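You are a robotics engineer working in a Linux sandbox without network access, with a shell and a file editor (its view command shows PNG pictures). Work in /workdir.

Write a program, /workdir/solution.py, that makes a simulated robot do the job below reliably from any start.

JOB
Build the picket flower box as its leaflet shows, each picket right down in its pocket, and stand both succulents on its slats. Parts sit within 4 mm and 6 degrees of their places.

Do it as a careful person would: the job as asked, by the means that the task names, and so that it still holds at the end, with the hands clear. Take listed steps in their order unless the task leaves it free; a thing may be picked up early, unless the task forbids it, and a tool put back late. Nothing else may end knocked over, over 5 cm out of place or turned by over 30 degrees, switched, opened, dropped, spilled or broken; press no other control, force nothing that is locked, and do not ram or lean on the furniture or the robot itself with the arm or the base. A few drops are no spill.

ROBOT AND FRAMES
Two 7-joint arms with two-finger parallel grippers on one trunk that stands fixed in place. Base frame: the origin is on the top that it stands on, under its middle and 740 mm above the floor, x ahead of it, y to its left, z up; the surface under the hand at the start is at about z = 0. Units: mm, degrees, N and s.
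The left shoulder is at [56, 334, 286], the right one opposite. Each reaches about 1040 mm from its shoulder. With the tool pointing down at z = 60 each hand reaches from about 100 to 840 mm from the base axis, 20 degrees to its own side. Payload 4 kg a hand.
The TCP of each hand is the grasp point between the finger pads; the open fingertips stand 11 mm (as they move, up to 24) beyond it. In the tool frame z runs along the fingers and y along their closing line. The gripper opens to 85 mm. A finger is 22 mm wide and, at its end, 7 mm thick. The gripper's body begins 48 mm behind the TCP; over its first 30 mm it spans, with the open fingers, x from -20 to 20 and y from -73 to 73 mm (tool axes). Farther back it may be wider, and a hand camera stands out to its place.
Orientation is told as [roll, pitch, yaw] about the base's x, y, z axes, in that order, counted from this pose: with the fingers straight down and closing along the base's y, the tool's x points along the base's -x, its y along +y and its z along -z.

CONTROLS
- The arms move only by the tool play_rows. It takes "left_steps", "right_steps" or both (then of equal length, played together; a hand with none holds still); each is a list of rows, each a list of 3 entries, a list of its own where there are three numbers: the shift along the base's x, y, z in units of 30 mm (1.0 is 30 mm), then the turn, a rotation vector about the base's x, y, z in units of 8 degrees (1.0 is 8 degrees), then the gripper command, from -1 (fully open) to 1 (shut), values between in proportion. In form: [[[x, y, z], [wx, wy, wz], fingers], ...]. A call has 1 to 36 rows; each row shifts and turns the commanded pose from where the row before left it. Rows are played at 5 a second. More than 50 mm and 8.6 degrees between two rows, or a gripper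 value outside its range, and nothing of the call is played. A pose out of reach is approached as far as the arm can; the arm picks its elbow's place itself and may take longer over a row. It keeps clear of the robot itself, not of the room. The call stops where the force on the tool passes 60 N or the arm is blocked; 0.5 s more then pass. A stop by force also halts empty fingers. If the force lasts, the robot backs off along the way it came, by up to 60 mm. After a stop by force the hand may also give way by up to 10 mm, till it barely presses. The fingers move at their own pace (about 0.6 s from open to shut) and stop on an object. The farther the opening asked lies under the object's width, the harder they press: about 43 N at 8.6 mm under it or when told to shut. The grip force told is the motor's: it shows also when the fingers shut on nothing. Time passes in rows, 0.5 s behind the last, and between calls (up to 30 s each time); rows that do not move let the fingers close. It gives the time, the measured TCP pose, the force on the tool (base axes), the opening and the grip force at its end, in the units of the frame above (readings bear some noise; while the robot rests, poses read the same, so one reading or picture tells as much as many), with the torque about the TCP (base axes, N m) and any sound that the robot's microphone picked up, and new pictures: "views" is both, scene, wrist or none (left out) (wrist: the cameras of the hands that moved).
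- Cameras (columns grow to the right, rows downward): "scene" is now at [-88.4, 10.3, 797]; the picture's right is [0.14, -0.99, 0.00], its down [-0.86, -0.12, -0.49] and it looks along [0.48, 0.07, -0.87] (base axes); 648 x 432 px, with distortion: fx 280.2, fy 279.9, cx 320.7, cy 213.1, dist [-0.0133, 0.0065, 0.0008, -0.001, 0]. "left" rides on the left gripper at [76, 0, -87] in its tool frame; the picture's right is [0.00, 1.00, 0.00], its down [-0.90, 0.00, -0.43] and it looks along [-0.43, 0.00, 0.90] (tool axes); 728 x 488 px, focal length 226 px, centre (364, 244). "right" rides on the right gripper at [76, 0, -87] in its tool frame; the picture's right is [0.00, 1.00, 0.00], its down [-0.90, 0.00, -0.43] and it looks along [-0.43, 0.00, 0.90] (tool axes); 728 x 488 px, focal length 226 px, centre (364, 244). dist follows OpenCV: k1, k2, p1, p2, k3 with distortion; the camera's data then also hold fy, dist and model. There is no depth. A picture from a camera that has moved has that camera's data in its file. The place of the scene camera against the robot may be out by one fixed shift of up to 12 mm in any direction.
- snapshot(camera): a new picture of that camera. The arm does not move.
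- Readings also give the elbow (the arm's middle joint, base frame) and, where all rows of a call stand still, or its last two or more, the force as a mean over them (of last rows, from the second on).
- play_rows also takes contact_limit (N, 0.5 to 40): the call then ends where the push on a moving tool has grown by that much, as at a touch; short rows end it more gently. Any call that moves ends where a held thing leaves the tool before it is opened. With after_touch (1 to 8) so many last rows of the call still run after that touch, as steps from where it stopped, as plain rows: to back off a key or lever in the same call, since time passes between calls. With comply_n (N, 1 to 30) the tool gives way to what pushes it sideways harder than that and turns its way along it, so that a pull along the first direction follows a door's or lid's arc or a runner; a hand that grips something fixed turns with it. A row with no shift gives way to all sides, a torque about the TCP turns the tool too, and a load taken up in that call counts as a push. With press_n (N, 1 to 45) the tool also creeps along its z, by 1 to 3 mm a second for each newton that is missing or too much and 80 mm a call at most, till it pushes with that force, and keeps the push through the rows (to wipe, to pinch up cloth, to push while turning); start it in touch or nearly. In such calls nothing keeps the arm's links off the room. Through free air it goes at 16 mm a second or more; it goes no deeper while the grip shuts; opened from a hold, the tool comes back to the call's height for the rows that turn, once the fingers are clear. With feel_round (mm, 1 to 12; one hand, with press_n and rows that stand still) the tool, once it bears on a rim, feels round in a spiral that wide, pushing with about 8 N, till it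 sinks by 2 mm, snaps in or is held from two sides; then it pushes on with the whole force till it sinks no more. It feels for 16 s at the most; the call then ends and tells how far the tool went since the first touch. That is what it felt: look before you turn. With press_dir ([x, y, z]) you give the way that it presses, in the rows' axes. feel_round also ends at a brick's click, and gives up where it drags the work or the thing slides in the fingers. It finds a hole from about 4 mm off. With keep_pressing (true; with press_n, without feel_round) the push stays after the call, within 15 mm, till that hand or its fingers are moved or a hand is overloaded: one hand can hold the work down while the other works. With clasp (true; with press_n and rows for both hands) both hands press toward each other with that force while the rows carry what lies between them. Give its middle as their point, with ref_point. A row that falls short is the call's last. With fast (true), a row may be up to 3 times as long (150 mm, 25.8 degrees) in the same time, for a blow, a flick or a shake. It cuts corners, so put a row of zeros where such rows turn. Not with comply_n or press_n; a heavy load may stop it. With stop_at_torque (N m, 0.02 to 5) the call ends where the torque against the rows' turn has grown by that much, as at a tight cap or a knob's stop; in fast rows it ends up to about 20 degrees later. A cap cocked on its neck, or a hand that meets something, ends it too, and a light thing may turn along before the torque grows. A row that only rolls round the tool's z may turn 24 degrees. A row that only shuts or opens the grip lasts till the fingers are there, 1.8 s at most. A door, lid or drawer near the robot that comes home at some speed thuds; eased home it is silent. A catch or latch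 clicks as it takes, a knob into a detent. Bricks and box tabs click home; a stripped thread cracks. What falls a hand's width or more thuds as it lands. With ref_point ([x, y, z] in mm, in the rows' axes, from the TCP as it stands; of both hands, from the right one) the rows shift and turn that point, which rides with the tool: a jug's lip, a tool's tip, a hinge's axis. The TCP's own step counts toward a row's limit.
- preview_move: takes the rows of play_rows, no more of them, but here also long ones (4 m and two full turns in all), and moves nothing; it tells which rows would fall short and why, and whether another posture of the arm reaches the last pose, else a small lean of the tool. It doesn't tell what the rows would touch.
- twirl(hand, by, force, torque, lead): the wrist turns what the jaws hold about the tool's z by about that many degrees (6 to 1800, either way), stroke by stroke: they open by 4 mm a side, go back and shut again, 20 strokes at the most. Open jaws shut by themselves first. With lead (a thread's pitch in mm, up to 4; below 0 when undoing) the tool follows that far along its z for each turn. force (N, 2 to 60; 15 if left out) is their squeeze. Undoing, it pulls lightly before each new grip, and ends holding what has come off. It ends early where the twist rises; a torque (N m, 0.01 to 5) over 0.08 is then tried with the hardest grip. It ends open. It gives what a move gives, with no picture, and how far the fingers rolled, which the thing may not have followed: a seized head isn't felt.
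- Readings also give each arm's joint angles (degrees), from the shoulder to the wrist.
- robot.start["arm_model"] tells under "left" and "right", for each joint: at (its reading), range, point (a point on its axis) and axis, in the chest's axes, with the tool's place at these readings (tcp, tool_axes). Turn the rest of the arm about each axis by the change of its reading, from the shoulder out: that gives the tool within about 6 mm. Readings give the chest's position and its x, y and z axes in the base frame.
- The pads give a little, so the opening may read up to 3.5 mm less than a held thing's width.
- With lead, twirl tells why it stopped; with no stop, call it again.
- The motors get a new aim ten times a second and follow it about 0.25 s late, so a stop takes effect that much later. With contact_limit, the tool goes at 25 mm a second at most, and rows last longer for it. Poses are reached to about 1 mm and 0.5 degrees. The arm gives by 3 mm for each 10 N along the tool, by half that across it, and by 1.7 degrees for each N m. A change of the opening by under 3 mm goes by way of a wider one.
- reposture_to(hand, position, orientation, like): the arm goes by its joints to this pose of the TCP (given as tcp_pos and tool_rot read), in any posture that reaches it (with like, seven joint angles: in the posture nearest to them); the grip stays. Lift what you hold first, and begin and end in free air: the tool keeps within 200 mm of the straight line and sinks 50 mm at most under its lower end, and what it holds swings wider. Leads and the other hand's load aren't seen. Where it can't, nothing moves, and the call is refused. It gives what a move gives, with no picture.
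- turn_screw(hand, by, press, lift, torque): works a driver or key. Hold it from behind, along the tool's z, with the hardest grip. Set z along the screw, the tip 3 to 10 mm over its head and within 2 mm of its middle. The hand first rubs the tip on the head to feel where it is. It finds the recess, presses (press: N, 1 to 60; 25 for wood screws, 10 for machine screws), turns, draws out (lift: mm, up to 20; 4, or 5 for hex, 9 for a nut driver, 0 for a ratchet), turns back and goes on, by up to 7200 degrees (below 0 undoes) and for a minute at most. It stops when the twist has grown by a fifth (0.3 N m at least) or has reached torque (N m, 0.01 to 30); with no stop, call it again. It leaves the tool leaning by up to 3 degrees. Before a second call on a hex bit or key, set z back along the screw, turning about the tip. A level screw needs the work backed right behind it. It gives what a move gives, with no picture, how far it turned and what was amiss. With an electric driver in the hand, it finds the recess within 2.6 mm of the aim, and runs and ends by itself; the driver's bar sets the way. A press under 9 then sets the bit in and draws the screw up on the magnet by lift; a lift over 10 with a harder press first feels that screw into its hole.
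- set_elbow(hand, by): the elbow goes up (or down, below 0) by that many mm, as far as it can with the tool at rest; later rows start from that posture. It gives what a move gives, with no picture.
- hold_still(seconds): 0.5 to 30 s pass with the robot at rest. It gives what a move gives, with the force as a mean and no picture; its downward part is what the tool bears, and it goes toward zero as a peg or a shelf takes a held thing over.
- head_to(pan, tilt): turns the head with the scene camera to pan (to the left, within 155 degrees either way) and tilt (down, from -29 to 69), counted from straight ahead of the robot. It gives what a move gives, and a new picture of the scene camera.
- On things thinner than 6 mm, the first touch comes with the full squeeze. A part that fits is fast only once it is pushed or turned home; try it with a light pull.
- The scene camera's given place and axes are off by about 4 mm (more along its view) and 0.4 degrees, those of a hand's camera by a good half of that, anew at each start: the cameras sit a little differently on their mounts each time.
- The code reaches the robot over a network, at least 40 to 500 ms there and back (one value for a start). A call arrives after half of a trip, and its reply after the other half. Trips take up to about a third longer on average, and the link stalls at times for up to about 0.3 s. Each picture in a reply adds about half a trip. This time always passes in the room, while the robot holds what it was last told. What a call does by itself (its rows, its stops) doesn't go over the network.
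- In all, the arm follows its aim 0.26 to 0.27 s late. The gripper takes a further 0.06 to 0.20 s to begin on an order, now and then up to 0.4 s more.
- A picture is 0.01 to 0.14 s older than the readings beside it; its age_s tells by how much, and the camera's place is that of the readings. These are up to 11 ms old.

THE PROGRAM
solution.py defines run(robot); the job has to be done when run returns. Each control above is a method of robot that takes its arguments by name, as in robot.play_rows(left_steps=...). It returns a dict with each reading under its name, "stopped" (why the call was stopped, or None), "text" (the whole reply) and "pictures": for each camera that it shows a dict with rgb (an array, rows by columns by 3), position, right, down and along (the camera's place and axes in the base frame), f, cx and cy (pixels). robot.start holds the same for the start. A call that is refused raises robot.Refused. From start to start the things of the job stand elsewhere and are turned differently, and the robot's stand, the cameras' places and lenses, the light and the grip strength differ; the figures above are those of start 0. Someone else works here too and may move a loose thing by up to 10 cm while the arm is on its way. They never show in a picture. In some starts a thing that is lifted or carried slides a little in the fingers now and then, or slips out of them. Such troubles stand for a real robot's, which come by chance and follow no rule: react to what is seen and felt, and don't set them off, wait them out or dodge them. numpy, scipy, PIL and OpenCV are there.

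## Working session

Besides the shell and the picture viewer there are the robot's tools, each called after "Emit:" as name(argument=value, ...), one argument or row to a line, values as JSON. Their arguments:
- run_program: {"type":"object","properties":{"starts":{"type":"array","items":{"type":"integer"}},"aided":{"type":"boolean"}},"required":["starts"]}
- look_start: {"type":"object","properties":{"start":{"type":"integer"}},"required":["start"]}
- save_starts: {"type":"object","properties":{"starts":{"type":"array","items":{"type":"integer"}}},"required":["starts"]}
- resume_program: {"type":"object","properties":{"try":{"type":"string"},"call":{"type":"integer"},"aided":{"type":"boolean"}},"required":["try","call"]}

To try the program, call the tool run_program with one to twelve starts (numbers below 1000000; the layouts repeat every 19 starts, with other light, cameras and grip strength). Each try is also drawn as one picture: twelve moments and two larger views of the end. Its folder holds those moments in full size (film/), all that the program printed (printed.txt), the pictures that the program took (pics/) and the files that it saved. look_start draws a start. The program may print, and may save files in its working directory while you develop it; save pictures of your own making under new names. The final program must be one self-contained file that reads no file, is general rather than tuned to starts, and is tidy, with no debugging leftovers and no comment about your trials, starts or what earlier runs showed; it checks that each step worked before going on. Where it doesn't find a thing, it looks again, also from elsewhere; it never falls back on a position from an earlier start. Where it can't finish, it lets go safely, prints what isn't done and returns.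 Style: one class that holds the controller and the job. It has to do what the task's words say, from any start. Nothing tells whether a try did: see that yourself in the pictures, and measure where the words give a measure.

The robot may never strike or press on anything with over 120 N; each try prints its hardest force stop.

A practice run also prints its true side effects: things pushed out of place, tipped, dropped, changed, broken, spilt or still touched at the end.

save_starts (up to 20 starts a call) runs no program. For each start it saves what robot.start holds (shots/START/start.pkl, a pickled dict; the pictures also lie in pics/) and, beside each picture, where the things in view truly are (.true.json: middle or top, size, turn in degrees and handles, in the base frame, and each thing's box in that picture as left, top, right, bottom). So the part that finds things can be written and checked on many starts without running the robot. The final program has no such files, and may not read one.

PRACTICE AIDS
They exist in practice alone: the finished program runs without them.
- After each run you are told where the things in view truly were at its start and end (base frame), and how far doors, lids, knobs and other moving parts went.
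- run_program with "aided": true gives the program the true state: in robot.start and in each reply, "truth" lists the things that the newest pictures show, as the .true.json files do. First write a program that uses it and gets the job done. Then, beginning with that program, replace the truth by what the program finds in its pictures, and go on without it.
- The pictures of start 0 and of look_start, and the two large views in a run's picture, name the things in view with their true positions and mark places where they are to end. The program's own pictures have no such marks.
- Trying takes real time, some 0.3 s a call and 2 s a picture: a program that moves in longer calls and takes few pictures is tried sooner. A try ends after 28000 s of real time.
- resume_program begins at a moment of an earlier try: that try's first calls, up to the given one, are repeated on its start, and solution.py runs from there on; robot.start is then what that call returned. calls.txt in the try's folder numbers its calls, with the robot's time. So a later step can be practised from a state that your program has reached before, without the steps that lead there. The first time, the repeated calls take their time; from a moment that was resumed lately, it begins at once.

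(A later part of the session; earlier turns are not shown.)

View /tmp/a.png

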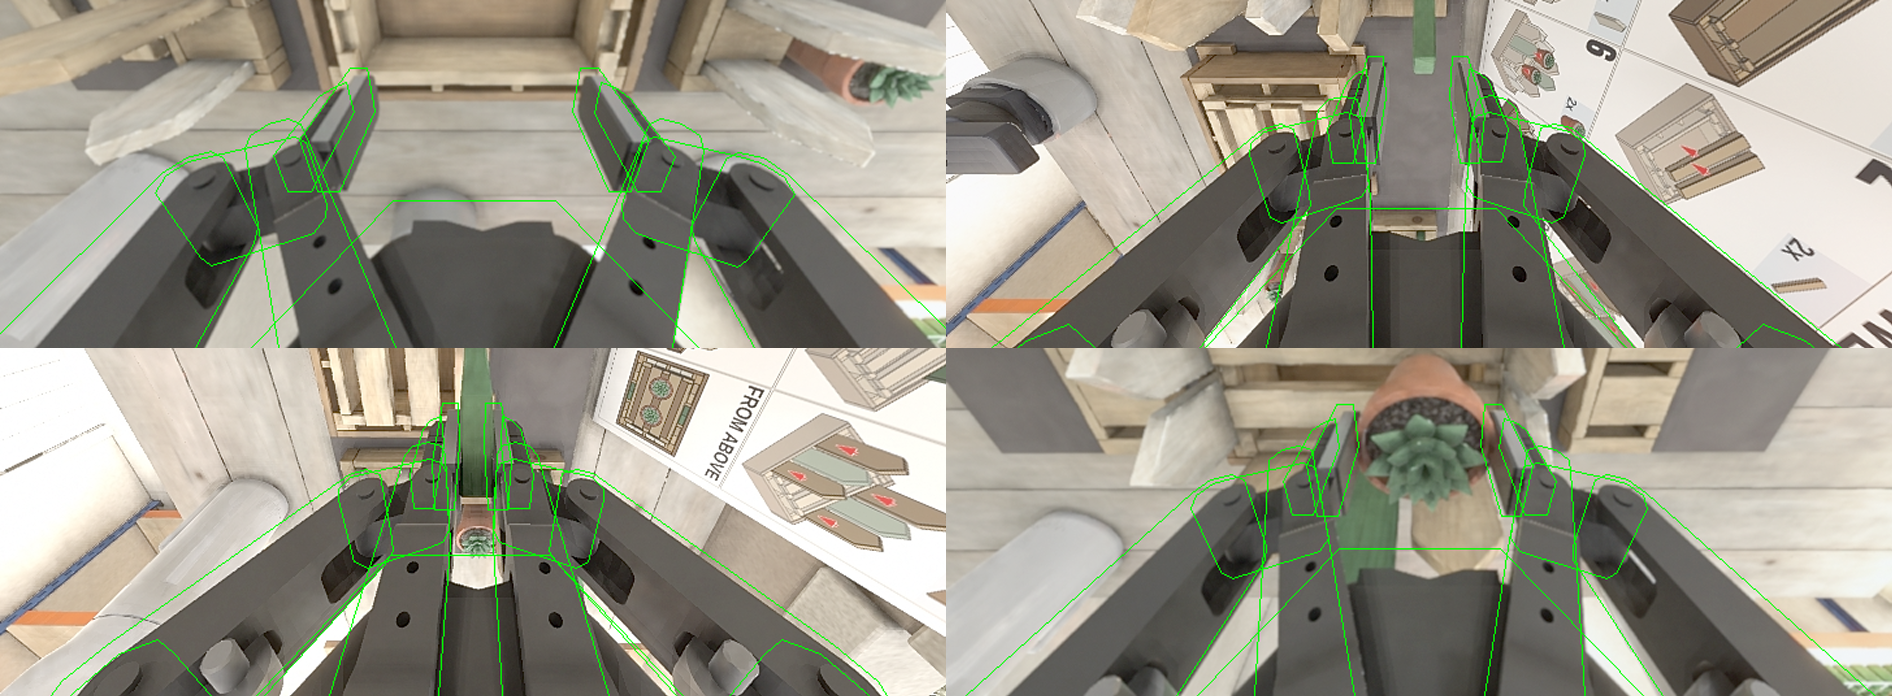

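```bash
cd /workdir; ls; ls dev src runs; cat src/a_geometry.py; cat /tmp/t.py
```

```text
dev
pics
runs
shots
solution.py
src
start0
dev:
base.py
fit.py
fitframe.py
util.py
v1.py

runs:
002_start8
003_start18
004_start1
005_start0
005_start1
005_start3
005_start5

src:
a_geometry.py
"""Builds the picket flower box and stands the two succulents on its slats.

Every part has a solid model. Its pose is found by matching the model's edges to the pictures;
grips and routes are chosen by testing them against the same models and the arms' joint ranges.
Lengths are in mm and angles in degrees; a pose is a 4 x 4 matrix in the base frame.
"""
import functools
import itertools

import cv2
import numpy as np
from scipy.ndimage import gaussian_filter1d
from scipy.spatial import ConvexHull
from scipy.spatial.transform import Rotation

UP = np.array([0.0, 0.0, 1.0])


# ---------------------------------------------------------------- poses and solids

def spin(axis, degrees):
    """Pose that turns about the x, y or z axis."""
    c, s = np.cos(np.radians(degrees)), np.sin(np.radians(degrees))
    i, j = {"x": (1, 2), "y": (2, 0), "z": (0, 1)}[axis]
    pose = np.eye(4)
    pose[i, i], pose[i, j], pose[j, i], pose[j, j] = c, -s, s, c
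    return pose


def shift(x=0.0, y=0.0, z=0.0):
    pose = np.eye(4)
    pose[:3, 3] = x, y, z
    return pose


def nudge(change):
    """Pose from a shift and a rotation vector, six numbers in all."""
    pose = shift(*change[:3])
    pose[:3, :3] = cv2.Rodrigues(np.radians(np.asarray(change[3:], float)))[0]
    return pose


def inv(pose):
    back = np.eye(4)
    back[:3, :3] = pose[:3, :3].T
    back[:3, 3] = -pose[:3, :3].T @ pose[:3, 3]
    return back


def moved(pose, points):
    return np.asarray(points) @ pose[:3, :3].T + pose[:3, 3]


def placed(pose, point):
    """The pose's orientation at another point."""
    out = pose.copy()
    out[:3, 3] = point
    return out


def turn_between(a, b):
    """Rotation vector, in base axes, that takes orientation a to b."""
    return Rotation.from_matrix(b[:3, :3] @ a[:3, :3].T).as_rotvec(degrees=True)


def lean(pose):
    """Angle of the pose's z axis from the vertical line."""
    return np.degrees(np.arccos(min(1.0, abs(pose[2, 2]))))


def heading(vector):
    return np.degrees(np.arctan2(vector[1], vector[0]))


def along(a, b, spacing):
    count = max(1, int(round(np.linalg.norm(np.subtract(b, a)) / spacing)))
    return np.add(a, np.outer((np.arange(count) + 0.5) / count, np.subtract(b, a)))


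def solid(corners, spacing=3.0):
    """Convex body: its corners, its face planes, and points on its edges with the faces there."""
    corners = np.array(corners, float)
    hull = ConvexHull(corners)
    _, first, face = np.unique(np.round(hull.equations, 4) + 0.0, axis=0, return_index=True,
                               return_inverse=True)
    planes, face = hull.equations[first], face.ravel()
    points, tangents, faces = [], [], []
    for i, neighbours in enumerate(hull.neighbors):
        for k, j in enumerate(neighbours):
            if face[i] < face[j]:
                a, b = corners[np.delete(hull.simplices[i], k)]
                points.append(along(a, b, spacing))
                tangents += [(b - a) / np.linalg.norm(b - a)] * len(points[-1])
                faces += [(face[i], face[j])] * len(points[-1])
    corners = corners[hull.vertices]
    return {"corners": corners, "planes": planes, "points": np.vstack(points),
            "tangents": np.array(tangents), "faces": np.array(faces),
            "low": corners.min(0), "high": corners.max(0)}


def block(xs, ys, zs, spacing=5.0):
    return solid(list(itertools.product(xs, ys, zs)), spacing)


def turned(profile, sides=12, spacing=8.0):
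    """Convex body of revolution about z, from (radius, z) pairs."""
    angles = np.arange(sides) * 2 * np.pi / sides
    return solid([(r * np.cos(a), r * np.sin(a), z) for r, z in profile for a in angles], spacing)


def posed(bodies, pose):
    out = []
    for body in bodies:
        corners, normals = moved(pose, body["corners"]), body["planes"][:, :3] @ pose[:3, :3].T
        out.append({"corners": corners, "points": moved(pose, body["points"]),
                    "planes": np.c_[normals, body["planes"][:, 3] - normals @ pose[:3, 3]],
                    "tangents": body["tangents"] @ pose[:3, :3].T, "faces": body["faces"],
                    "low": corners.min(0), "high": corners.max(0)})
    return out


def stacked(bodies):
    """Several solids in the form that the distance and sight tests take."""
    return {"planes": np.vstack([b["planes"] for b in bodies]).astype(np.float32),
            "starts": np.cumsum([0] + [len(b["planes"]) for b in bodies[:-1]]),
            "points": np.vstack([np.vstack([b["points"], b["corners"]]) for b in bodies]),
            "low": np.min([b["low"] for b in bodies], axis=0),
            "high": np.max([b["high"] for b in bodies], axis=0)}


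def distances(points, stack):
    """Distance of each point from the nearest solid; below 0 inside one."""
    planes = stack["planes"]
    signed = planes[:, :3] @ np.asarray(points, np.float32).T + planes[:, 3:]
    return np.maximum.reduceat(signed, stack["starts"]).min(0)


def gap_between(stack, pose, bodies, limit=20.0):
    """Clearance, up to limit, between stacked solids at a pose and a list of solids."""
    points = moved(pose, stack["points"])
    low, high, back, least = points.min(0) - limit, points.max(0) + limit, inv(pose), limit
    for body in bodies:
        if (body["low"] > high).any() or (body["high"] < low).any():
            continue
        near = points[((points > body["low"] - least) & (points < body["high"] + least)).all(1)]
        if len(near):
            least = min(least, (body["planes"][:, :3] @ near.T + body["planes"][:, 3:]).max(0).min())
        theirs = moved(back, np.vstack([body["points"], body["corners"]]))
        theirs = theirs[((theirs > stack["low"] - least) & (theirs < stack["high"] + least)).all(1)]
        if len(theirs):
            least = min(least, distances(theirs, stack).min())
    return float(least)


def hidden(eye, points, bodies, swell=-0.4):
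    """Which points the solids, grown by swell, hide from the eye."""
    if not bodies or not len(points):
        return np.zeros(len(points), bool)
    planes = np.vstack([b["planes"] for b in bodies]).astype(np.float32)
    starts = np.cumsum([0] + [len(b["planes"]) for b in bodies[:-1]])
    height = (planes[:, :3] @ eye + planes[:, 3] - swell).astype(np.float32)[:, None]
    rate = planes[:, :3] @ (points - eye).T.astype(np.float32)
    rate[np.abs(rate) < 1e-6] = 1e-6
    cross = -height / rate
    enter = np.maximum.reduceat(np.where(rate < 0, cross, 0), starts).clip(0)
    leave = np.minimum.reduceat(np.where(rate > 0, cross, 1), starts).clip(None, 1)
    return (enter < leave).any(0)


# ---------------------------------------------------------------- the robot's shape and reach

SIDE = {"left": 1, "right": -1}
OTHER = {"left": "right", "right": "left"}
DOWN = np.diag([-1.0, 1.0, -1.0, 1.0])
SHOULDER = {hand: np.array([60.0, 330.0 * side, 286.0]) for hand, side in SIDE.items()}
UPPER_ARM, FOREARM, WRIST_TO_TCP, LINK_RADIUS = 420.8, 314.4, 309.5, 48.0
FULL_OPENING = 85.0


def fingertip(opening):
    """How far the fingertips stand beyond the TCP."""
    return np.sqrt(57.5 ** 2 - (opening / 2 - 5.5) ** 2) - 33.0


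def link(a, b, radius, half_width):
    ring = radius * np.array([(np.cos(t), np.sin(t)) for t in np.arange(8) * np.pi / 4])
    return solid([(x, *point) for x in (-half_width, half_width)
                  for point in np.vstack([ring + a, ring + b])], 9.0)


@functools.lru_cache(maxsize=None)
def gripper(opening):
    """Solids of a gripper at an opening, in the tool frame; the camera's housing comes last."""
    half, tip = opening / 2, fingertip(opening)
    pivot = np.array([half + 7.5, tip - 44.5])
    knuckle = pivot + (18.0, -6.5)
    crank = np.array([56.0 + 0.1 * opening, -64.0 - 0.24 * opening])
    pad = [(x, half + y, tip - z) for x in (-11, 11) for y in (0, 7) for z in (0, 37.5)]
    back = [(x, half + y, tip - z) for x in (-7.5, 7.5)
            for y, z in ((7, 5), (11, 8), (13.5, 14), (14, 40), (7, 40))]
    finger = [solid(pad, 5.0), solid(back, 6.0), link(pivot, knuckle, 6.0, 13.0),
              link(pivot, (13.2, -77.5), 6.0, 19.5), link(knuckle, crank, 6.5, 14.0),
              link(crank, (30.6, -83.5), 7.0, 10.0)]
    palm = solid([(x, side * y, z) for x in (-16, 16) for side in (-1, 1)
                  for y, z in ((17, -48), (37, -78), (37, -100))], 8.0)
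    return (finger + posed(finger, spin("z", 180))
            + [palm, turned([(39, -99), (41, -180)], spacing=15.0),
               block((30, 74), (-48, 48), (-172, -138), 12.0),
               solid([(x, y, z) for y in (-13, 13) for x, z in
                      ((66, -92), (88, -81), (99, -103), (77, -114), (35, -126), (35, -113))], 8.0)])


@functools.lru_cache(maxsize=None)
def gripper_stack(opening):
    return stacked(gripper(opening))


def posture(hand, tool):
    """Joint angles, elbow and wrist of an arm that holds the tool pose with its elbow up."""
    wrist = tool[:3, 3] - WRIST_TO_TCP * tool[:3, 2]
    line = wrist - SHOULDER[hand]
    span = np.clip(np.linalg.norm(line), UPPER_ARM - FOREARM + 1, UPPER_ARM + FOREARM - 0.01)
    bend = np.degrees(np.arccos((span ** 2 - UPPER_ARM ** 2 - FOREARM ** 2) / (2 * UPPER_ARM * FOREARM)))
    lift = np.degrees(np.arctan2(np.hypot(*line[:2]), line[2])
                      - np.arccos((UPPER_ARM ** 2 + span ** 2 - FOREARM ** 2) / (2 * UPPER_ARM * span)))
    upper = spin("z", heading(line)) @ spin("y", lift)
    rest = inv(upper @ spin("y", bend)) @ tool
    roll = heading(rest[:3, 2])
    pitch = np.degrees(np.arccos(np.clip(rest[2, 2], -1, 1)))
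    twist = heading((spin("y", -pitch) @ spin("z", -roll) @ rest)[:3, 0])
    side = SIDE[hand]
    joints = np.array([-side * heading(line), lift, 0.0, bend, side * roll, pitch, side * twist])
    return joints, SHOULDER[hand] + UPPER_ARM * upper[:3, 2], wrist


def joint_room(joints):
    """Degrees left to the nearest bound of the ranges in which the arm moves calmly."""
    return min(140 - abs(joints[0]), 110 - joints[1], 140 - joints[3], joints[3] - 25,
               150 - abs(joints[4]), 110 - joints[5], joints[5] - 15, 160 - abs(joints[6]))


def arm_points(hand, tool, elbow):
    """Points on the middle line of an arm's links."""
    wrist = tool[:3, 3] - WRIST_TO_TCP * tool[:3, 2]
    return np.vstack([along(SHOULDER[hand], elbow, 50), [elbow], along(elbow, wrist, 40), [wrist],
                      along(wrist, tool[:3, 3] - 170 * tool[:3, 2], 35)])


def sweep(start, end, extra_turn=0.0, spacing=25.0, angle=7.5):
    """Poses on the straight way from start to end; extra_turn adds whole turns about the vertical."""
    change = Rotation.from_matrix(end[:3, :3] @ start[:3, :3].T).as_quat(canonical=True)
    yaw = 2 * np.degrees(np.arctan2(change[2], change[3])) + extra_turn
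    swing = turn_between(start, spin("z", -yaw) @ end)
    way = end[:3, 3] - start[:3, 3]
    count = int(np.ceil(max(1, np.linalg.norm(way) / spacing, (abs(yaw) + np.linalg.norm(swing)) / angle)))
    return [placed(spin("z", s * yaw) @ nudge(np.r_[0, 0, 0, s * swing]) @ start, start[:3, 3] + s * way)
            for s in np.arange(1, count + 1) / count]

import sys; sys.path[:0]=['dev','src']
from util import *
from a_geometry import *
def toolof(st,h): 
    T=np.eye(4);T[:3,:3]=Rotation.from_euler('xyz',st[h+'_tool_rot'],degrees=True).as_matrix();T=T@DOWN;T[:3,3]=st[h+'_tcp_pos'];return T
np.set_printoptions(suppress=True,precision=1,linewidth=200)
L=loadlog('runs/005_start5/log.pkl')
for l in L[1:70:6]:
    h=l['cam']
    if h=='scene':continue
    q,e,w=posture(h,toolof(l['st'],h));print(h,q,e,np.array(l['st'][h+'_joint angles']),l['st'][h+'_elbow'])
# compare with the arm model for tilted poses
st=pickle.load(open('shots/0/start.pkl','rb'))
def fk(m,q):
    T=np.eye(4)
    for a,p,ax,v in zip(m['at'],m['point'],m['axis'],q):
        T=T@shift(*p)@nudge(np.r_[0,0,0,np.array(ax)*(v-a)])@shift(*-np.array(p))
    E=np.eye(4);E[:3,:3]=np.array(m['tool_axes']).T;E[:3,3]=m['tcp'];return shift(0,0,286)@T@E
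for h in SIDE:
    for r in [(30,10,170),(-40,30,100),(0,-30,-120)]:
        T=shift(380,SIDE[h]*200,100)@spin('z',r[2])@spin('y',r[1])@spin('x',r[0])@DOWN
        q=posture(h,T)[0];F=fk(st['arm_model'][h],q);print(h,q,F[:3,3]-T[:3,3],turn_between(F,T))
ims=[]
for l in [L[1],[x for x in L if x['tag']=='rack'][0],[x for x in L if x['tag']=='hover'][0],[x for x in L if x['tag']=='pot_hover'][-1]]:
    h=l['cam'];im=(255*(l['pic']['rgb']/255)**.6).astype(np.uint8);g=posed(gripper(round(l['st'][h+'_finger_gap']))[:-3],toolof(l['st'],h))
    for b in g:
        P=b['corners'];P=P[(P-l['pic']['position'])@l['pic']['along']>5]
        cv2.polylines(im,[cv2.convexHull(proj(l['pic'],P).astype(np.int32))],True,(0,255,0),1)
    ims.append(im[220:])
sheet(ims,2,'/tmp/a.png',1.3)
```

```bash
cd /workdir; cat dev/util.py; cat dev/fit.py; cat dev/fitframe.py
```

```text
import numpy as np, cv2, pickle, json
def load(path):
    j=json.load(open(path[:-4]+'.json')); p={k:(np.array(v,float) if isinstance(v,list) else v) for k,v in j.items()}
    p['rgb']=cv2.cvtColor(cv2.imread(path),cv2.COLOR_BGR2RGB); return p
def proj(p,X):
    d=np.asarray(X,float)-p['position']; z=d@p['along']; x=d@p['right']/z; y=d@p['down']/z
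    if 'dist' in p:
        k1,k2,p1,p2,k3=p['dist']; r=x*x+y*y; f=1+k1*r+k2*r*r+k3*r**3
        x,y=x*f+2*p1*x*y+p2*(r+2*x*x), y*f+p1*(r+2*y*y)+2*p2*x*y
    return np.stack([p['f']*x+p['cx'],p.get('fy',p['f'])*y+p['cy']],-1)
def ortho(p,z,x0,x1,y0,y1,s):
    # image: up=+x, left=+y
    xs=np.arange(x1,x0,-1/s); ys=np.arange(y1,y0,-1/s)
    X=np.stack(list(np.meshgrid(xs,ys,indexing='ij'))+[np.full((len(xs),len(ys)),z)],-1)
    uv=proj(p,X).astype(np.float32)
    return cv2.remap(p['rgb'][...,::-1].copy(),uv[...,0],uv[...,1],cv2.INTER_CUBIC)
def grid(im,x1,y1,s,step=10,cx=0,cy=0):
    im=im.copy();H,W=im.shape[:2]
    for r in range(-100,100):
        v=int(round((x1-cx-r*step)*s))
        if 0<=v<H:
            cv2.line(im,(0,v),(12,v),(0,255,255),1); cv2.putText(im,str(r*step),(14,v+4),0,0.35,(0,255,255),1)
        u=int(round((y1-cy-r*step)*s))
        if 0<=u<W:
            cv2.line(im,(u,0),(u,12),(0,255,255),1); cv2.putText(im,str(r*step),(u-10,24),0,0.35,(0,255,255),1)
    return im
def loadlog(path):
    L=pickle.load(open(path,'rb'))
    for l in L:
        if 'pic' in l and l['pic']['rgb'].ndim<3: l['pic']['rgb']=cv2.imdecode(l['pic']['rgb'],1)
    return L
def sheet(ims,cols,path,s=1):
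    ims=[cv2.resize(i,None,fx=s,fy=s,interpolation=cv2.INTER_CUBIC) for i in ims]
    H=max(i.shape[0] for i in ims);W=max(i.shape[1] for i in ims)
    ims=[np.pad(i,((0,H-i.shape[0]),(0,W-i.shape[1]),(0,0))) for i in ims]
    while len(ims)%cols: ims.append(ims[0]*0)
    cv2.imwrite(path,np.vstack([np.hstack(ims[i:i+cols]) for i in range(0,len(ims),cols)])[...,::-1])
import numpy as np, cv2
from scipy.spatial.transform import Rotation as Rot
from scipy.spatial import ConvexHull
from scipy.ndimage import map_coordinates, gaussian_filter1d
from util import *
def box(x0,x1,y0,y1,z0,z1):
    return np.array([[x,y,z] for x in (x0,x1) for y in (y0,y1) for z in (z0,z1)],float)
def planes(v):
    return np.unique(np.round(ConvexHull(v).equations,6),axis=0)
def hidden(C,P,bodies,shrink=0.4):
    out=np.zeros(len(P),bool)
    for pl in bodies:
        a=pl[:,:3]@C+pl[:,3]+shrink; b=(P-C)@pl[:,:3].T
        with np.errstate(divide='ignore',invalid='ignore'): t=-a/b
        lo=np.where(b<0,t,0).max(1); hi=np.where(b>0,t,1).min(1)
        out|=(np.maximum(lo,0)<np.minimum(hi,1))&~((b==0)&(a>0)).any(1)
    return out
def corrected(p,d):
    A=np.array([p['right'],p['down'],p['along']]).T
    u,_,vt=np.linalg.svd(A);A=u@vt
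    B=A@Rot.from_rotvec(d[3:],degrees=True).as_matrix()
    q=dict(p);q['position']=p['position']+A@d[:3];q['right'],q['down'],q['along']=B.T
    return q
def open_mask():
    m=np.zeros((488,728),np.uint8)
    poly=np.array([[0,470],[115,365],[160,340],[215,335],[255,270],[295,268],[295,310],[262,375],[275,400],[305,388],[364,388]],np.int32)
    cv2.fillPoly(m,[np.vstack([poly,[[364,488],[0,488]]])],1)
    m|=m[:,::-1]
    return cv2.dilate(m,np.ones((9,9),np.uint8))>0
def search(img,uv,n,R,sig=None):
    s=np.arange(-R-1.5,R+1.51,0.25); t=np.stack([-n[:,1],n[:,0]],1)
    acc=0
    for o in (-1.2,0,1.2):
        q=(uv[:,None]+s[None,:,None]*n[:,None]+o*t[:,None]).astype(np.float32)
        acc=acc+cv2.remap(img,q[...,0],q[...,1],cv2.INTER_CUBIC,borderMode=cv2.BORDER_REPLICATE)/3
    g=gaussian_filter1d(acc,2.4,axis=1,order=1)*4
    m=np.linalg.norm(g,axis=2)
    pk=np.zeros(m.shape,bool);pk[:,1:-1]=(m[:,1:-1]>=m[:,:-2])&(m[:,1:-1]>m[:,2:]);pk&=abs(s)<=R
    sc=np.where(pk,m*np.exp(-0.5*(s/(0.6*R))**2),0);k=np.clip(sc.argmax(1),1,len(s)-2);i=np.arange(len(k))
    a,b,c=m[i,k-1],m[i,k],m[i,k+1]
    off=s[k]+0.25*0.5*(a-c)/np.minimum(a-2*b+c,-1e-9)
    return off,np.where(sc.max(1)>0,b,0)
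import sys; sys.path.insert(0,'dev')
from fit import *
from scipy.optimize import least_squares
D0=dict(X0=84.5,Y0=114,z0=62,X1=75.5,Y1=105,X2=62,X3=52,z1=74,Y2=91.5,Y3=80,d0=25.5,d1=32.5,c0=83.5,zd=62,e0=3.5,e1=55,n0=8,n1=37,Y4=88.5,zn=74,Y5=78,zl=74,zs=60,zf=20)
def model(D):
    g=type('o',(),D);E=[];B=[]
    for a in (-1,1):
        E+=[('X0',(a*g.X0,-110,g.z0),(a*g.X0,110,g.z0)),('Y0',(-80,a*g.Y0,g.z0),(80,a*g.Y0,g.z0))]
        for lo,hi in ((-81,-35),(-23,23),(35,81)): E+=[('X1',(a*g.X1,lo,g.z0),(a*g.X1,hi,g.z0))]
        E+=[('X2',(a*g.X2,-75,g.z1),(a*g.X2,75,g.z1)),('X3',(a*g.X3,-75,g.z1),(a*g.X3,75,g.z1))]
        E+=[('zf',(a*g.X3,-70,g.zf),(a*g.X3,70,g.zf)),('zf2',(-45,a*g.Y5,g.zf),(45,a*g.Y5,g.zf))]
        B+=[box(a*g.X1,a*g.X0,-g.Y0,g.Y0,12,g.z0),box(-g.X0,g.X0,a*g.Y1,a*g.Y0,12,g.z0),box(a*g.X3,a*g.X2,-g.Y3,g.Y3,12,g.z1),box(-g.X2,g.X2,a*g.Y5,a*g.Y2,12,g.zs),box(-g.X2,g.X2,a*g.Y4,a*g.Y2,12,g.zl),box(-g.n0,g.n0,a*g.Y3,a*g.Y2,12,g.zn)]
        for b in (-1,1):
            E+=[('Y1',(b*6,a*g.Y1,g.z0),(b*52,a*g.Y1,g.z0)),('Y2',(b*10,a*g.Y2,g.zl),(b*35,a*g.Y2,g.zl)),('Y4',(b*11,a*g.Y4,g.zl),(b*34,a*g.Y4,g.zl)),('Y5',(b*11,a*g.Y5,g.zs),(b*34,a*g.Y5,g.zs))]
            E+=[(k,(a*64,b*D[k],g.zd),(a*74,b*D[k],g.zd)) for k in ('d0','d1','c0')]
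            E+=[(k,(b*D[k],a*94,g.zd),(b*D[k],a*103.5,g.zd)) for k in ('e0','e1')]
            E+=[(k,(b*D[k],a*81,g.zn),(b*D[k],a*87,g.zn)) for k in ('n0','n1')]
            E+=[('Y3',(b*39,a*g.Y3,g.zn),(b*50,a*g.Y3,g.zn)),('Y2b',(b*39,a*g.Y2,g.zn),(b*54,a*g.Y2,g.zn))]
            B+=[box(b*g.n1,b*g.X2,a*g.Y3,a*g.Y2,12,g.zn)]
    P=[];T=[];N=[]
    for nm,p,q in E:
        p=np.array(p,float);q=np.array(q,float);L=np.linalg.norm(q-p);n=max(2,int(round(L/2.5)))
        for t in (np.arange(n)+.5)/n: P.append(p+t*(q-p));T.append((q-p)/L);N.append(nm)
    return np.array(P),np.array(T),np.array(N),B
L=pickle.load(open('runs/003_start18/log.pkl','rb'))
pics=[s['pictures']['right'] for t,s in L if t=='frame']
imgs=[np.sqrt(p['rgb'].astype(np.float32)/255) for p in pics]
keys=[k for k in D0 if k not in ('X0','Y0')]
mask=open_mask()
def unpack(v):
    D=dict(D0);D.update(zip(keys,v[9:]));return v[:6],v[6:9],D
def world(P,f):
    return Rot.from_euler('z',f[2],degrees=True).apply(P)+[f[0],f[1],0]
v=np.r_[np.zeros(6),315,0,0,[D0[k] for k in keys]];v0=v.copy()
for it,R in enumerate((5,4,3,2,2,1.5,1.5)):
    d,f,D=unpack(v);P,T,N,B=model(D);W=world(P,f);B=[planes(world(b,f)) for b in B];obs=[]
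    for p,img in zip(pics,imgs):
        q=corrected(p,d);uv=proj(q,W);t=proj(q,W+T)-uv;t/=np.linalg.norm(t,axis=1)[:,None];n=np.stack([-t[:,1],t[:,0]],1)
        ok=(uv[:,0]>8)&(uv[:,0]<720)&(uv[:,1]>8)&(uv[:,1]<480)
        ok[ok]=~mask[uv[ok,1].astype(int),uv[ok,0].astype(int)];ok&=~hidden(q['position'],W,B)
        i=np.flatnonzero(ok);off,m=search(img,uv[i],n[i],R);k=m>0.012
        obs.append((i[k],(uv[i]+off[:,None]*n[i])[k],n[i][k]))
    def res(v,sep=False):
        d,f,D=unpack(v);W=world(model(D)[0],f)
        r=[((proj(corrected(p,d),W[i])-u)*n).sum(1) for p,(i,u,n) in zip(pics,obs)]
        if sep: return r
        return np.r_[np.concatenate(r),(v-v0)*np.r_[[0.1]*9,[0.1 if it>1 else 30]*len(keys)]]
    v=least_squares(res,v,loss='soft_l1',f_scale=0.4,max_nfev=6).x
r=res(v,True);d,f,D=unpack(v)
print('cam',d.round(2),'frame',f.round(2));print({k:round(float(x),2) for k,x in D.items()})
print([round(float(np.median(abs(x))),2) for x in r],[len(x) for x in r])
for p,(i,u,n) in zip(pics,obs):
    W0=model(D)[0]
    g=least_squares(lambda f:((proj(corrected(p,d),world(W0[i],f))-u)*n).sum(1),f,loss='soft_l1',f_scale=0.4).x
    print(g.round(2),end=' ')
o=[]
for k in (1,5,9,14):
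    im=cv2.resize(pics[k]['rgb'][...,::-1],None,fx=2.5,fy=2.5,interpolation=cv2.INTER_CUBIC)
    for u in proj(corrected(pics[k],d),world(model(D)[0],f)[obs[k][0]]): cv2.circle(im,(int((u[0]+.5)*2.5*16-8),int((u[1]+.5)*2.5*16-8)),16,(0,255,0),-1,cv2.LINE_AA,4)
    o.append(im[150:950,420:1400])
cv2.imwrite('/tmp/a.png',np.vstack([np.hstack(o[:2]),np.hstack(o[2:])]))
```

```bash
cd /workdir; cat dev/base.py; cat dev/v1.py
```

```text
import numpy as np, cv2, pickle
from scipy.spatial.transform import Rotation as Rot
R0=np.diag([-1.,1,-1])
def ori(roll=0,pitch=0,yaw=0):
    return Rot.from_euler('xyz',[roll,pitch,yaw],degrees=True).as_matrix()@R0
class C:
    def __init__(s,robot):
        s.r=robot; s.st=robot.start
        s.p={h:np.array(s.st[h+'_tcp_pos'],float) for h in ('left','right')}
        s.R={h:ori(*s.st[h+'_tool_rot']) for h in ('left','right')}
        s.g={h:-1. for h in ('left','right')}
    def rows(s,h,p,R,g,step=35,turn=7.5):
        d=p-s.p[h]; w=Rot.from_matrix(R@s.R[h].T).as_rotvec(degrees=True)
        n=int(max(1,np.ceil(np.linalg.norm(d)/step),np.ceil(np.linalg.norm(w)/turn)))
        return [[list(d/n/30),list(w/n/8),g] for _ in range(n)]
    def go(s,h,p=None,R=None,g=None,views=None,step=35,turn=7.5,**k):
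        p=s.p[h] if p is None else np.array(p,float); R=s.R[h] if R is None else R; g=s.g[h] if g is None else g
        rows=s.rows(h,p,R,g,step,turn)
        for i in range(0,len(rows),36):
            kk=dict(k)
            if views and i+36>=len(rows): kk['views']=views
            s.st=s.r.play_rows(**{h+'_steps':rows[i:i+36]},**kk)
            if s.st['stopped']: break
        s.p[h]=p;s.R[h]=R;s.g[h]=g
        print(h,'to',p,'->',s.st[h+'_tcp_pos'],s.st[h+'_tool_rot'],'F',s.st[h+'_contact_force'],'gap',s.st[h+'_finger_gap'],'stop',s.st['stopped'],s.st[h+'_joint angles'],'t',s.st['clock'])
        if s.st['stopped']:
            s.p[h]=np.array(s.st[h+'_tcp_pos'],float); s.R[h]=ori(*s.st[h+'_tool_rot'])
        return s.st
    def pose(s,h):
        return np.array(s.st[h+'_tcp_pos'],float),ori(*s.st[h+'_tool_rot'])
    def play(s,h,rows,**k):
        s.st=s.r.play_rows(**{h+'_steps':rows},**k); return s.st
    def settle(s,h,p,R,n=3,foot=0):
        p=np.array(p,float)
        for i in range(n):
            s.play(h,[[[0,0,0],[0,0,0],s.g[h]]]*2)
            q,Q=s.pose(h); e=p-q; w=Rot.from_matrix(R@Q.T).as_rotvec(degrees=True)
            print('   settle',e.round(2),w.round(2),s.st[h+'_contact_force'],s.st['clock'])
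            if i==n-1: break
            s.p[h]=s.p[h]+e; s.R[h]=Rot.from_rotvec(w,degrees=True).as_matrix()@s.R[h]
            s.play(h,[[list(e/30),list(w/8),s.g[h]]])
def G(gap): return 1-2*gap/85
import numpy as np, cv2, pickle
from scipy.spatial.transform import Rotation as Rot
R0=np.diag([-1.,1,-1])
def ori(roll=0,pitch=0,yaw=0):
    return Rot.from_euler('xyz',[roll,pitch,yaw],degrees=True).as_matrix()@R0
def G(gap): return float(np.clip(1-2*gap/85,-1,1))
SIDE={'left':1,'right':-1}
class J:
    def __init__(s,robot):
        s.r=robot; s.st=robot.start; s.g={'left':-1.,'right':-1.}; s.log=[]; s.truth=[]
    def pose(s,h): return np.array(s.st[h+'_tcp_pos'],float),ori(*s.st[h+'_tool_rot'])
    def play(s,h,rows,**k):
        for i in range(0,len(rows),36):
            s.st=s.r.play_rows(**{h+'_steps':rows[i:i+36]},**k)
            extra=[l for l in s.st['text'].split('\n') if not l.startswith(('left_','right_','clock','chest','head','left joints','right joints'))]
            if extra: print('   !!',s.st['clock'],extra)
            if s.st['stopped']: break
        return s.st['stopped']
    def go(s,h,p=None,R=None,gap=None,step=35,say=False,**k):
        q,Q=s.pose(h); p=q if p is None else np.array(p,float); R=Q if R is None else R
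        if gap is not None: s.g[h]=G(gap)
        d=p-q; w=Rot.from_matrix(R@Q.T).as_rotvec(degrees=True)
        if abs(w[2])>30 and R[2,2]<-0.95:
            yaw=np.degrees(np.arctan2(*(R@Q.T)[[1,0],0])); az=lambda v:np.degrees(np.arctan2(v[1]-330*SIDE[h],v[0]-60))
            q7=s.st[h+'_joint angles'][6]-SIDE[h]*(yaw-az(p)+az(q))
            yaw+=360*SIDE[h]*np.round(q7/360); w=np.array([0,0,yaw])
        n=int(max(1,np.ceil(np.linalg.norm(d)/step),np.ceil(np.linalg.norm(w)/8)))
        f=np.ones(n) if n<3 else np.r_[.4,.75,np.ones(n-2),.7,.35]
        f=f/f.sum()
        r=s.play(h,[[list(d*a/30),list(w*a/8),s.g[h]] for a in f],**k)
        if say: print(h,'to',p.round(1),'->',s.st[h+'_tcp_pos'],s.st[h+'_tool_rot'],'F',s.st[h+'_contact_force'],'gap',s.st[h+'_finger_gap'],'elbow',s.st[h+'_elbow'],'q',s.st[h+'_joint angles'],'t',s.st['clock'])
        return r
    def shot(s,cam,tag):
        st=s.r.snapshot(camera=cam); s.truth=st.get('truth',[])
        p={k:v for k,v in st['pictures'][cam].items()}
        s.log.append(dict(tag=tag,cam=cam,pic=p,truth=s.truth,st={k:v for k,v in s.st.items() if k not in('pictures','truth')}))
    def near(s,name,p):
        c=[t for t in s.truth if name in t['name']]
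        return min(c,key=lambda t:np.linalg.norm(np.array(t['centre'])[:len(p)]-p)) if c else None
    def tell(s,name,h,what):
        t=s.near(name,s.pose(h)[0]); print('  ',what,s.st['clock'],'tcp',s.st[h+'_tcp_pos'],'gap',s.st[h+'_finger_gap'],t and (t['centre'],t['yaw'],t['tilt']))
    def aim(s,h,target,R,off,tol=0.35,n=5):
        errs=[]
        for i in range(n):
            q,Q=s.pose(h); e=target-(q+Q@off); w=Rot.from_matrix(R@Q.T).as_rotvec(degrees=True); errs.append(e.round(1).tolist())
            if np.abs(e[:2]).max()<tol and abs(e[2])<1 and np.abs(w).max()<0.6: break
            if np.abs(w).max()>0.6: s.go(h,target-R@off,R,step=10)
            else: s.go(h,q+e*(0.6 if np.linalg.norm(e)<1.5 else 1),Q,step=10)
        print('   aim',errs)
    def grip(s,h,gap):
        s.g[h]=G(gap); s.play(h,[[[0,0,0],[0,0,0],s.g[h]]]*2)
    def drop_in(s,h,spot,R,off,rim,floor,dirs):
        for d in dirs:
            s.aim(h,np.r_[spot+d,rim+3],R,off)
            q,Q=s.pose(h); z=(q+Q@off)[2]
            stop=s.go(h,q-[0,0,z-rim+4],Q,step=1.5,contact_limit=5)
            q,Q=s.pose(h); f=q+Q@off
            print('   probe',d,(f-np.r_[spot,rim]).round(1),s.st[h+'_contact_force'],s.st[h+'_torque'],bool(stop))
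            if f[2]<rim-2.2 and s.st[h+'_contact_force'][2]<4: break
            s.go(h,q+[0,0,4],Q)
        else: return False
        q,Q=s.pose(h); z=(q+Q@off)[2]
        if z-floor>6: s.go(h,q-[0,0,z-floor-3],Q,step=5,contact_limit=12)
        q,Q=s.pose(h); z=(q+Q@off)[2]
        s.go(h,q-[0,0,z-floor+3],Q,step=1.5,contact_limit=4)
        q,Q=s.pose(h); print('   down',(q+Q@off-np.r_[spot,floor]).round(1),s.st[h+'_contact_force'])
        return True
    def park(s,h):
        q,Q=s.pose(h); s.go(h,[q[0],q[1],max(q[2],280)])
        s.go(h,[380,s.F[1]+SIDE[h]*290,330],ori(0,0,180),say=True)
    def picket(s,h,slot,L,name,spot,yaw):
        sd=SIDE[h]; R=ori(0,0,-90*sd); P=s.F+[-71+58*slot,205*sd]; zg=12+L-18
        print(name,h,slot)
        s.go(h,[*P,max(270,s.pose(h)[0][2])],R,gap=30,say=True); s.go(h,[*P,zg+60],R); s.shot(h,'rack'); s.tell(name,h,'rack')
        s.go(h,[*P,zg],R,step=20); s.aim(h,np.r_[P,zg],R,np.zeros(3),0.7,3); s.grip(h,0)
        q,Q=s.pose(h); off=R.T@(np.r_[P,12]-q); off[1]=0; s.shot(h,'grasped')
        s.go(h,q+[0,0,40],step=10); s.go(h,[*P,205+L-18],step=25)
        if s.st[h+'_finger_gap']<9: s.shot(h,'lost'); s.shot('scene','lost'); print('LOST',s.truth); return
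        R=ori(0,0,yaw); spot=s.F+spot
        s.go(h,[*spot,205+L-18],R,say=True); s.go(h,[*spot,84+L-18],R,step=25); s.shot(h,'hover'); s.tell(name,h,'hover')
        if s.st[h+'_finger_gap']<9: s.shot('scene','lost'); print('LOST',s.truth); s.go(h,[*spot,280]); return
        t=s.near(name,s.pose(h)[0]); q,Q=s.pose(h); dz=t['centre'][2]-L/2-(q+Q@off)[2]
        if abs(dz)>1.5: print('   SLID',dz); off[2]-=dz
        u=Q[:2,0]; v=Q[:2,1]
        ok=s.drop_in(h,spot,R,off,64,22,[0*u,u*1.1,-u*1.1,v*.9,-v*.9,u*2.2,-u*2.2])
        s.grip(h,30); s.go(h,s.pose(h)[0]+[0,0,50],step=20); s.go(h,[*spot,270]); s.shot(h,'placed'); s.tell(name,h,'placed')
    def slat(s,y,x):
        h='left'; R=ori(0,0,180); print('slat')
        s.go(h,[s.F[0]+16,s.F[1]+y,270],R,gap=50,say=True); s.shot(h,'slat_far')
        t=s.near('slat',np.array([s.F[0]+16,s.F[1]+y,19])); s.tell('slat',h,'far')
        for k in range(3):
            c=np.array(t['centre']); yaw=(t['yaw']+90)%180-90; R=ori(0,0,180+yaw)
            gx=s.F[0]+16; P=np.array([gx,c[1]+(gx-c[0])*np.tan(np.radians(yaw))])
            s.go(h,[*P,80],R,gap=40,say=True); s.shot(h,'slat_near'); t=s.near('slat',c); s.tell('slat',h,'near')
            if np.linalg.norm(t['centre']-c)<2: break
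            print('   MOVED'); s.go(h,[*P,270])
        s.go(h,[*P,39],R,step=12,contact_limit=8); s.grip(h,0); s.shot(h,'slat_grasped'); s.tell('slat',h,'grasped')
        q,Q=s.pose(h); off=Q.T@(c-[0,0,7]-q); off[1]=0
        s.go(h,[*P,270],step=25)
        R=ori(0,0,-90); spot=s.F+[x,0]
        s.go(h,[*spot,270],R,say=True); s.go(h,np.r_[spot,84]-R@off,R,step=25); s.shot(h,'slat_hover'); s.tell('slat',h,'hover')
        if s.st[h+'_finger_gap']<20: s.shot('scene','lost'); print('LOST',s.truth); s.go(h,[*spot,280]); return
        q,Q=s.pose(h); u=Q[:2,0]; v=Q[:2,1]
        s.drop_in(h,spot,R,off,74,66,[0*u,u*1.3,-u*1.3,v*1.2,-v*1.2,u*2.6,-u*2.6])
        s.grip(h,34); s.go(h,s.pose(h)[0]+[0,0,30],step=10); s.go(h,[*spot,200]); s.shot(h,'slat_placed'); s.tell('slat',h,'placed'); s.go(h,[*spot,270])
    def pot(s,y):
        h='right'; R=ori(0,0,-180); print('pot')
        s.go(h,[300,s.F[1]-340,300],R,gap=85,say=True); s.shot(h,'pot_far')
        c=[t for t in s.truth if 'succ' in t['name'] and t['centre'][2]<60 and t['tilt']<10]
        if not c: return
        t=c[0]
        for k in range(3):
            c=np.array(t['centre']); R=ori(0,0,-90)
            s.go(h,[*c[:2],270],R,say=True); s.go(h,[*c[:2],130],R); s.shot(h,'pot_near'); t=s.near('succ',c); s.tell('succ',h,'near')
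            if np.linalg.norm(t['centre']-c)<2: break
            print('   MOVED'); s.go(h,[*c[:2],270])
        s.go(h,[*c[:2],12+58],R,step=12,contact_limit=8); s.grip(h,0); s.shot(h,'pot_grasped'); s.tell('succ',h,'grasped')
        s.go(h,[*c[:2],280],step=25); R=ori(0,0,-180); spot=s.F+[0,y]
        s.go(h,[*spot,280],R,say=True); s.go(h,[*spot,80+58+15],R,step=20); s.shot(h,'pot_hover'); s.tell('succ',h,'hover')
        if s.st[h+'_finger_gap']<20: s.shot('scene','lost'); print('LOST',s.truth); s.go(h,[*spot,280]); return
        s.go(h,[*spot,80+52],R,step=2,contact_limit=4,say=True); s.grip(h,64); s.go(h,[*spot,280],step=20); s.shot(h,'pot_placed'); s.tell('succ',h,'placed')
    def run(s):
        T=s.r.start['truth']; g=[t['centre'] for t in T if 'green' in t['name']]
        s.F=np.mean(g,0)[:2]-[161,0]
        s.park('right'); s.park('left'); s.shot('scene','parked')
        for h in ('right','left'):
            for yaw,dx,dy in ((180,-20,0),(-90*SIDE[h],0,-10*SIDE[h])):
                s.go(h,[s.F[0]+dx,s.F[1]+dy,270],ori(0,0,yaw),say=True); s.go(h,[s.F[0]+dx,s.F[1]+dy,150]); s.shot(h,'calib'); s.go(h,[s.F[0]+dx,s.F[1]+dy,270])
            if h=='right': s.park(h)
        s.slat(345,23); s.slat(285,-23)
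        s.picket('left',4,170,'green',[68.8,0],-90); s.park('left')
        s.picket('right',4,170,'green',[-68.8,0],90)
        s.picket('right',3,142,'pine',[68.8,-58.6],90); s.picket('right',2,142,'pine',[-68.8,-58.6],90); s.park('right')
        s.picket('left',3,142,'pine',[68.8,58.6],-90); s.picket('left',1,142,'pine',[-68.8,58.6],-90)
        s.picket('left',2,116,'white',[-29.3,98.3],180); s.picket('left',0,116,'white',[29.3,98.3],180); s.park('left')
        s.picket('right',1,116,'white',[-29.3,-98.3],180); s.picket('right',0,116,'white',[29.3,-98.3],180)
        s.pot(40); s.pot(-40); s.park('right'); s.shot('scene','end')
def run(robot):
    j=J(robot)
    try: j.run()
    finally:
        for l in j.log: l['pic']['rgb']=cv2.imencode('.png',l['pic']['rgb'])[1]
        pickle.dump(j.log,open('log.pkl','wb'))
```

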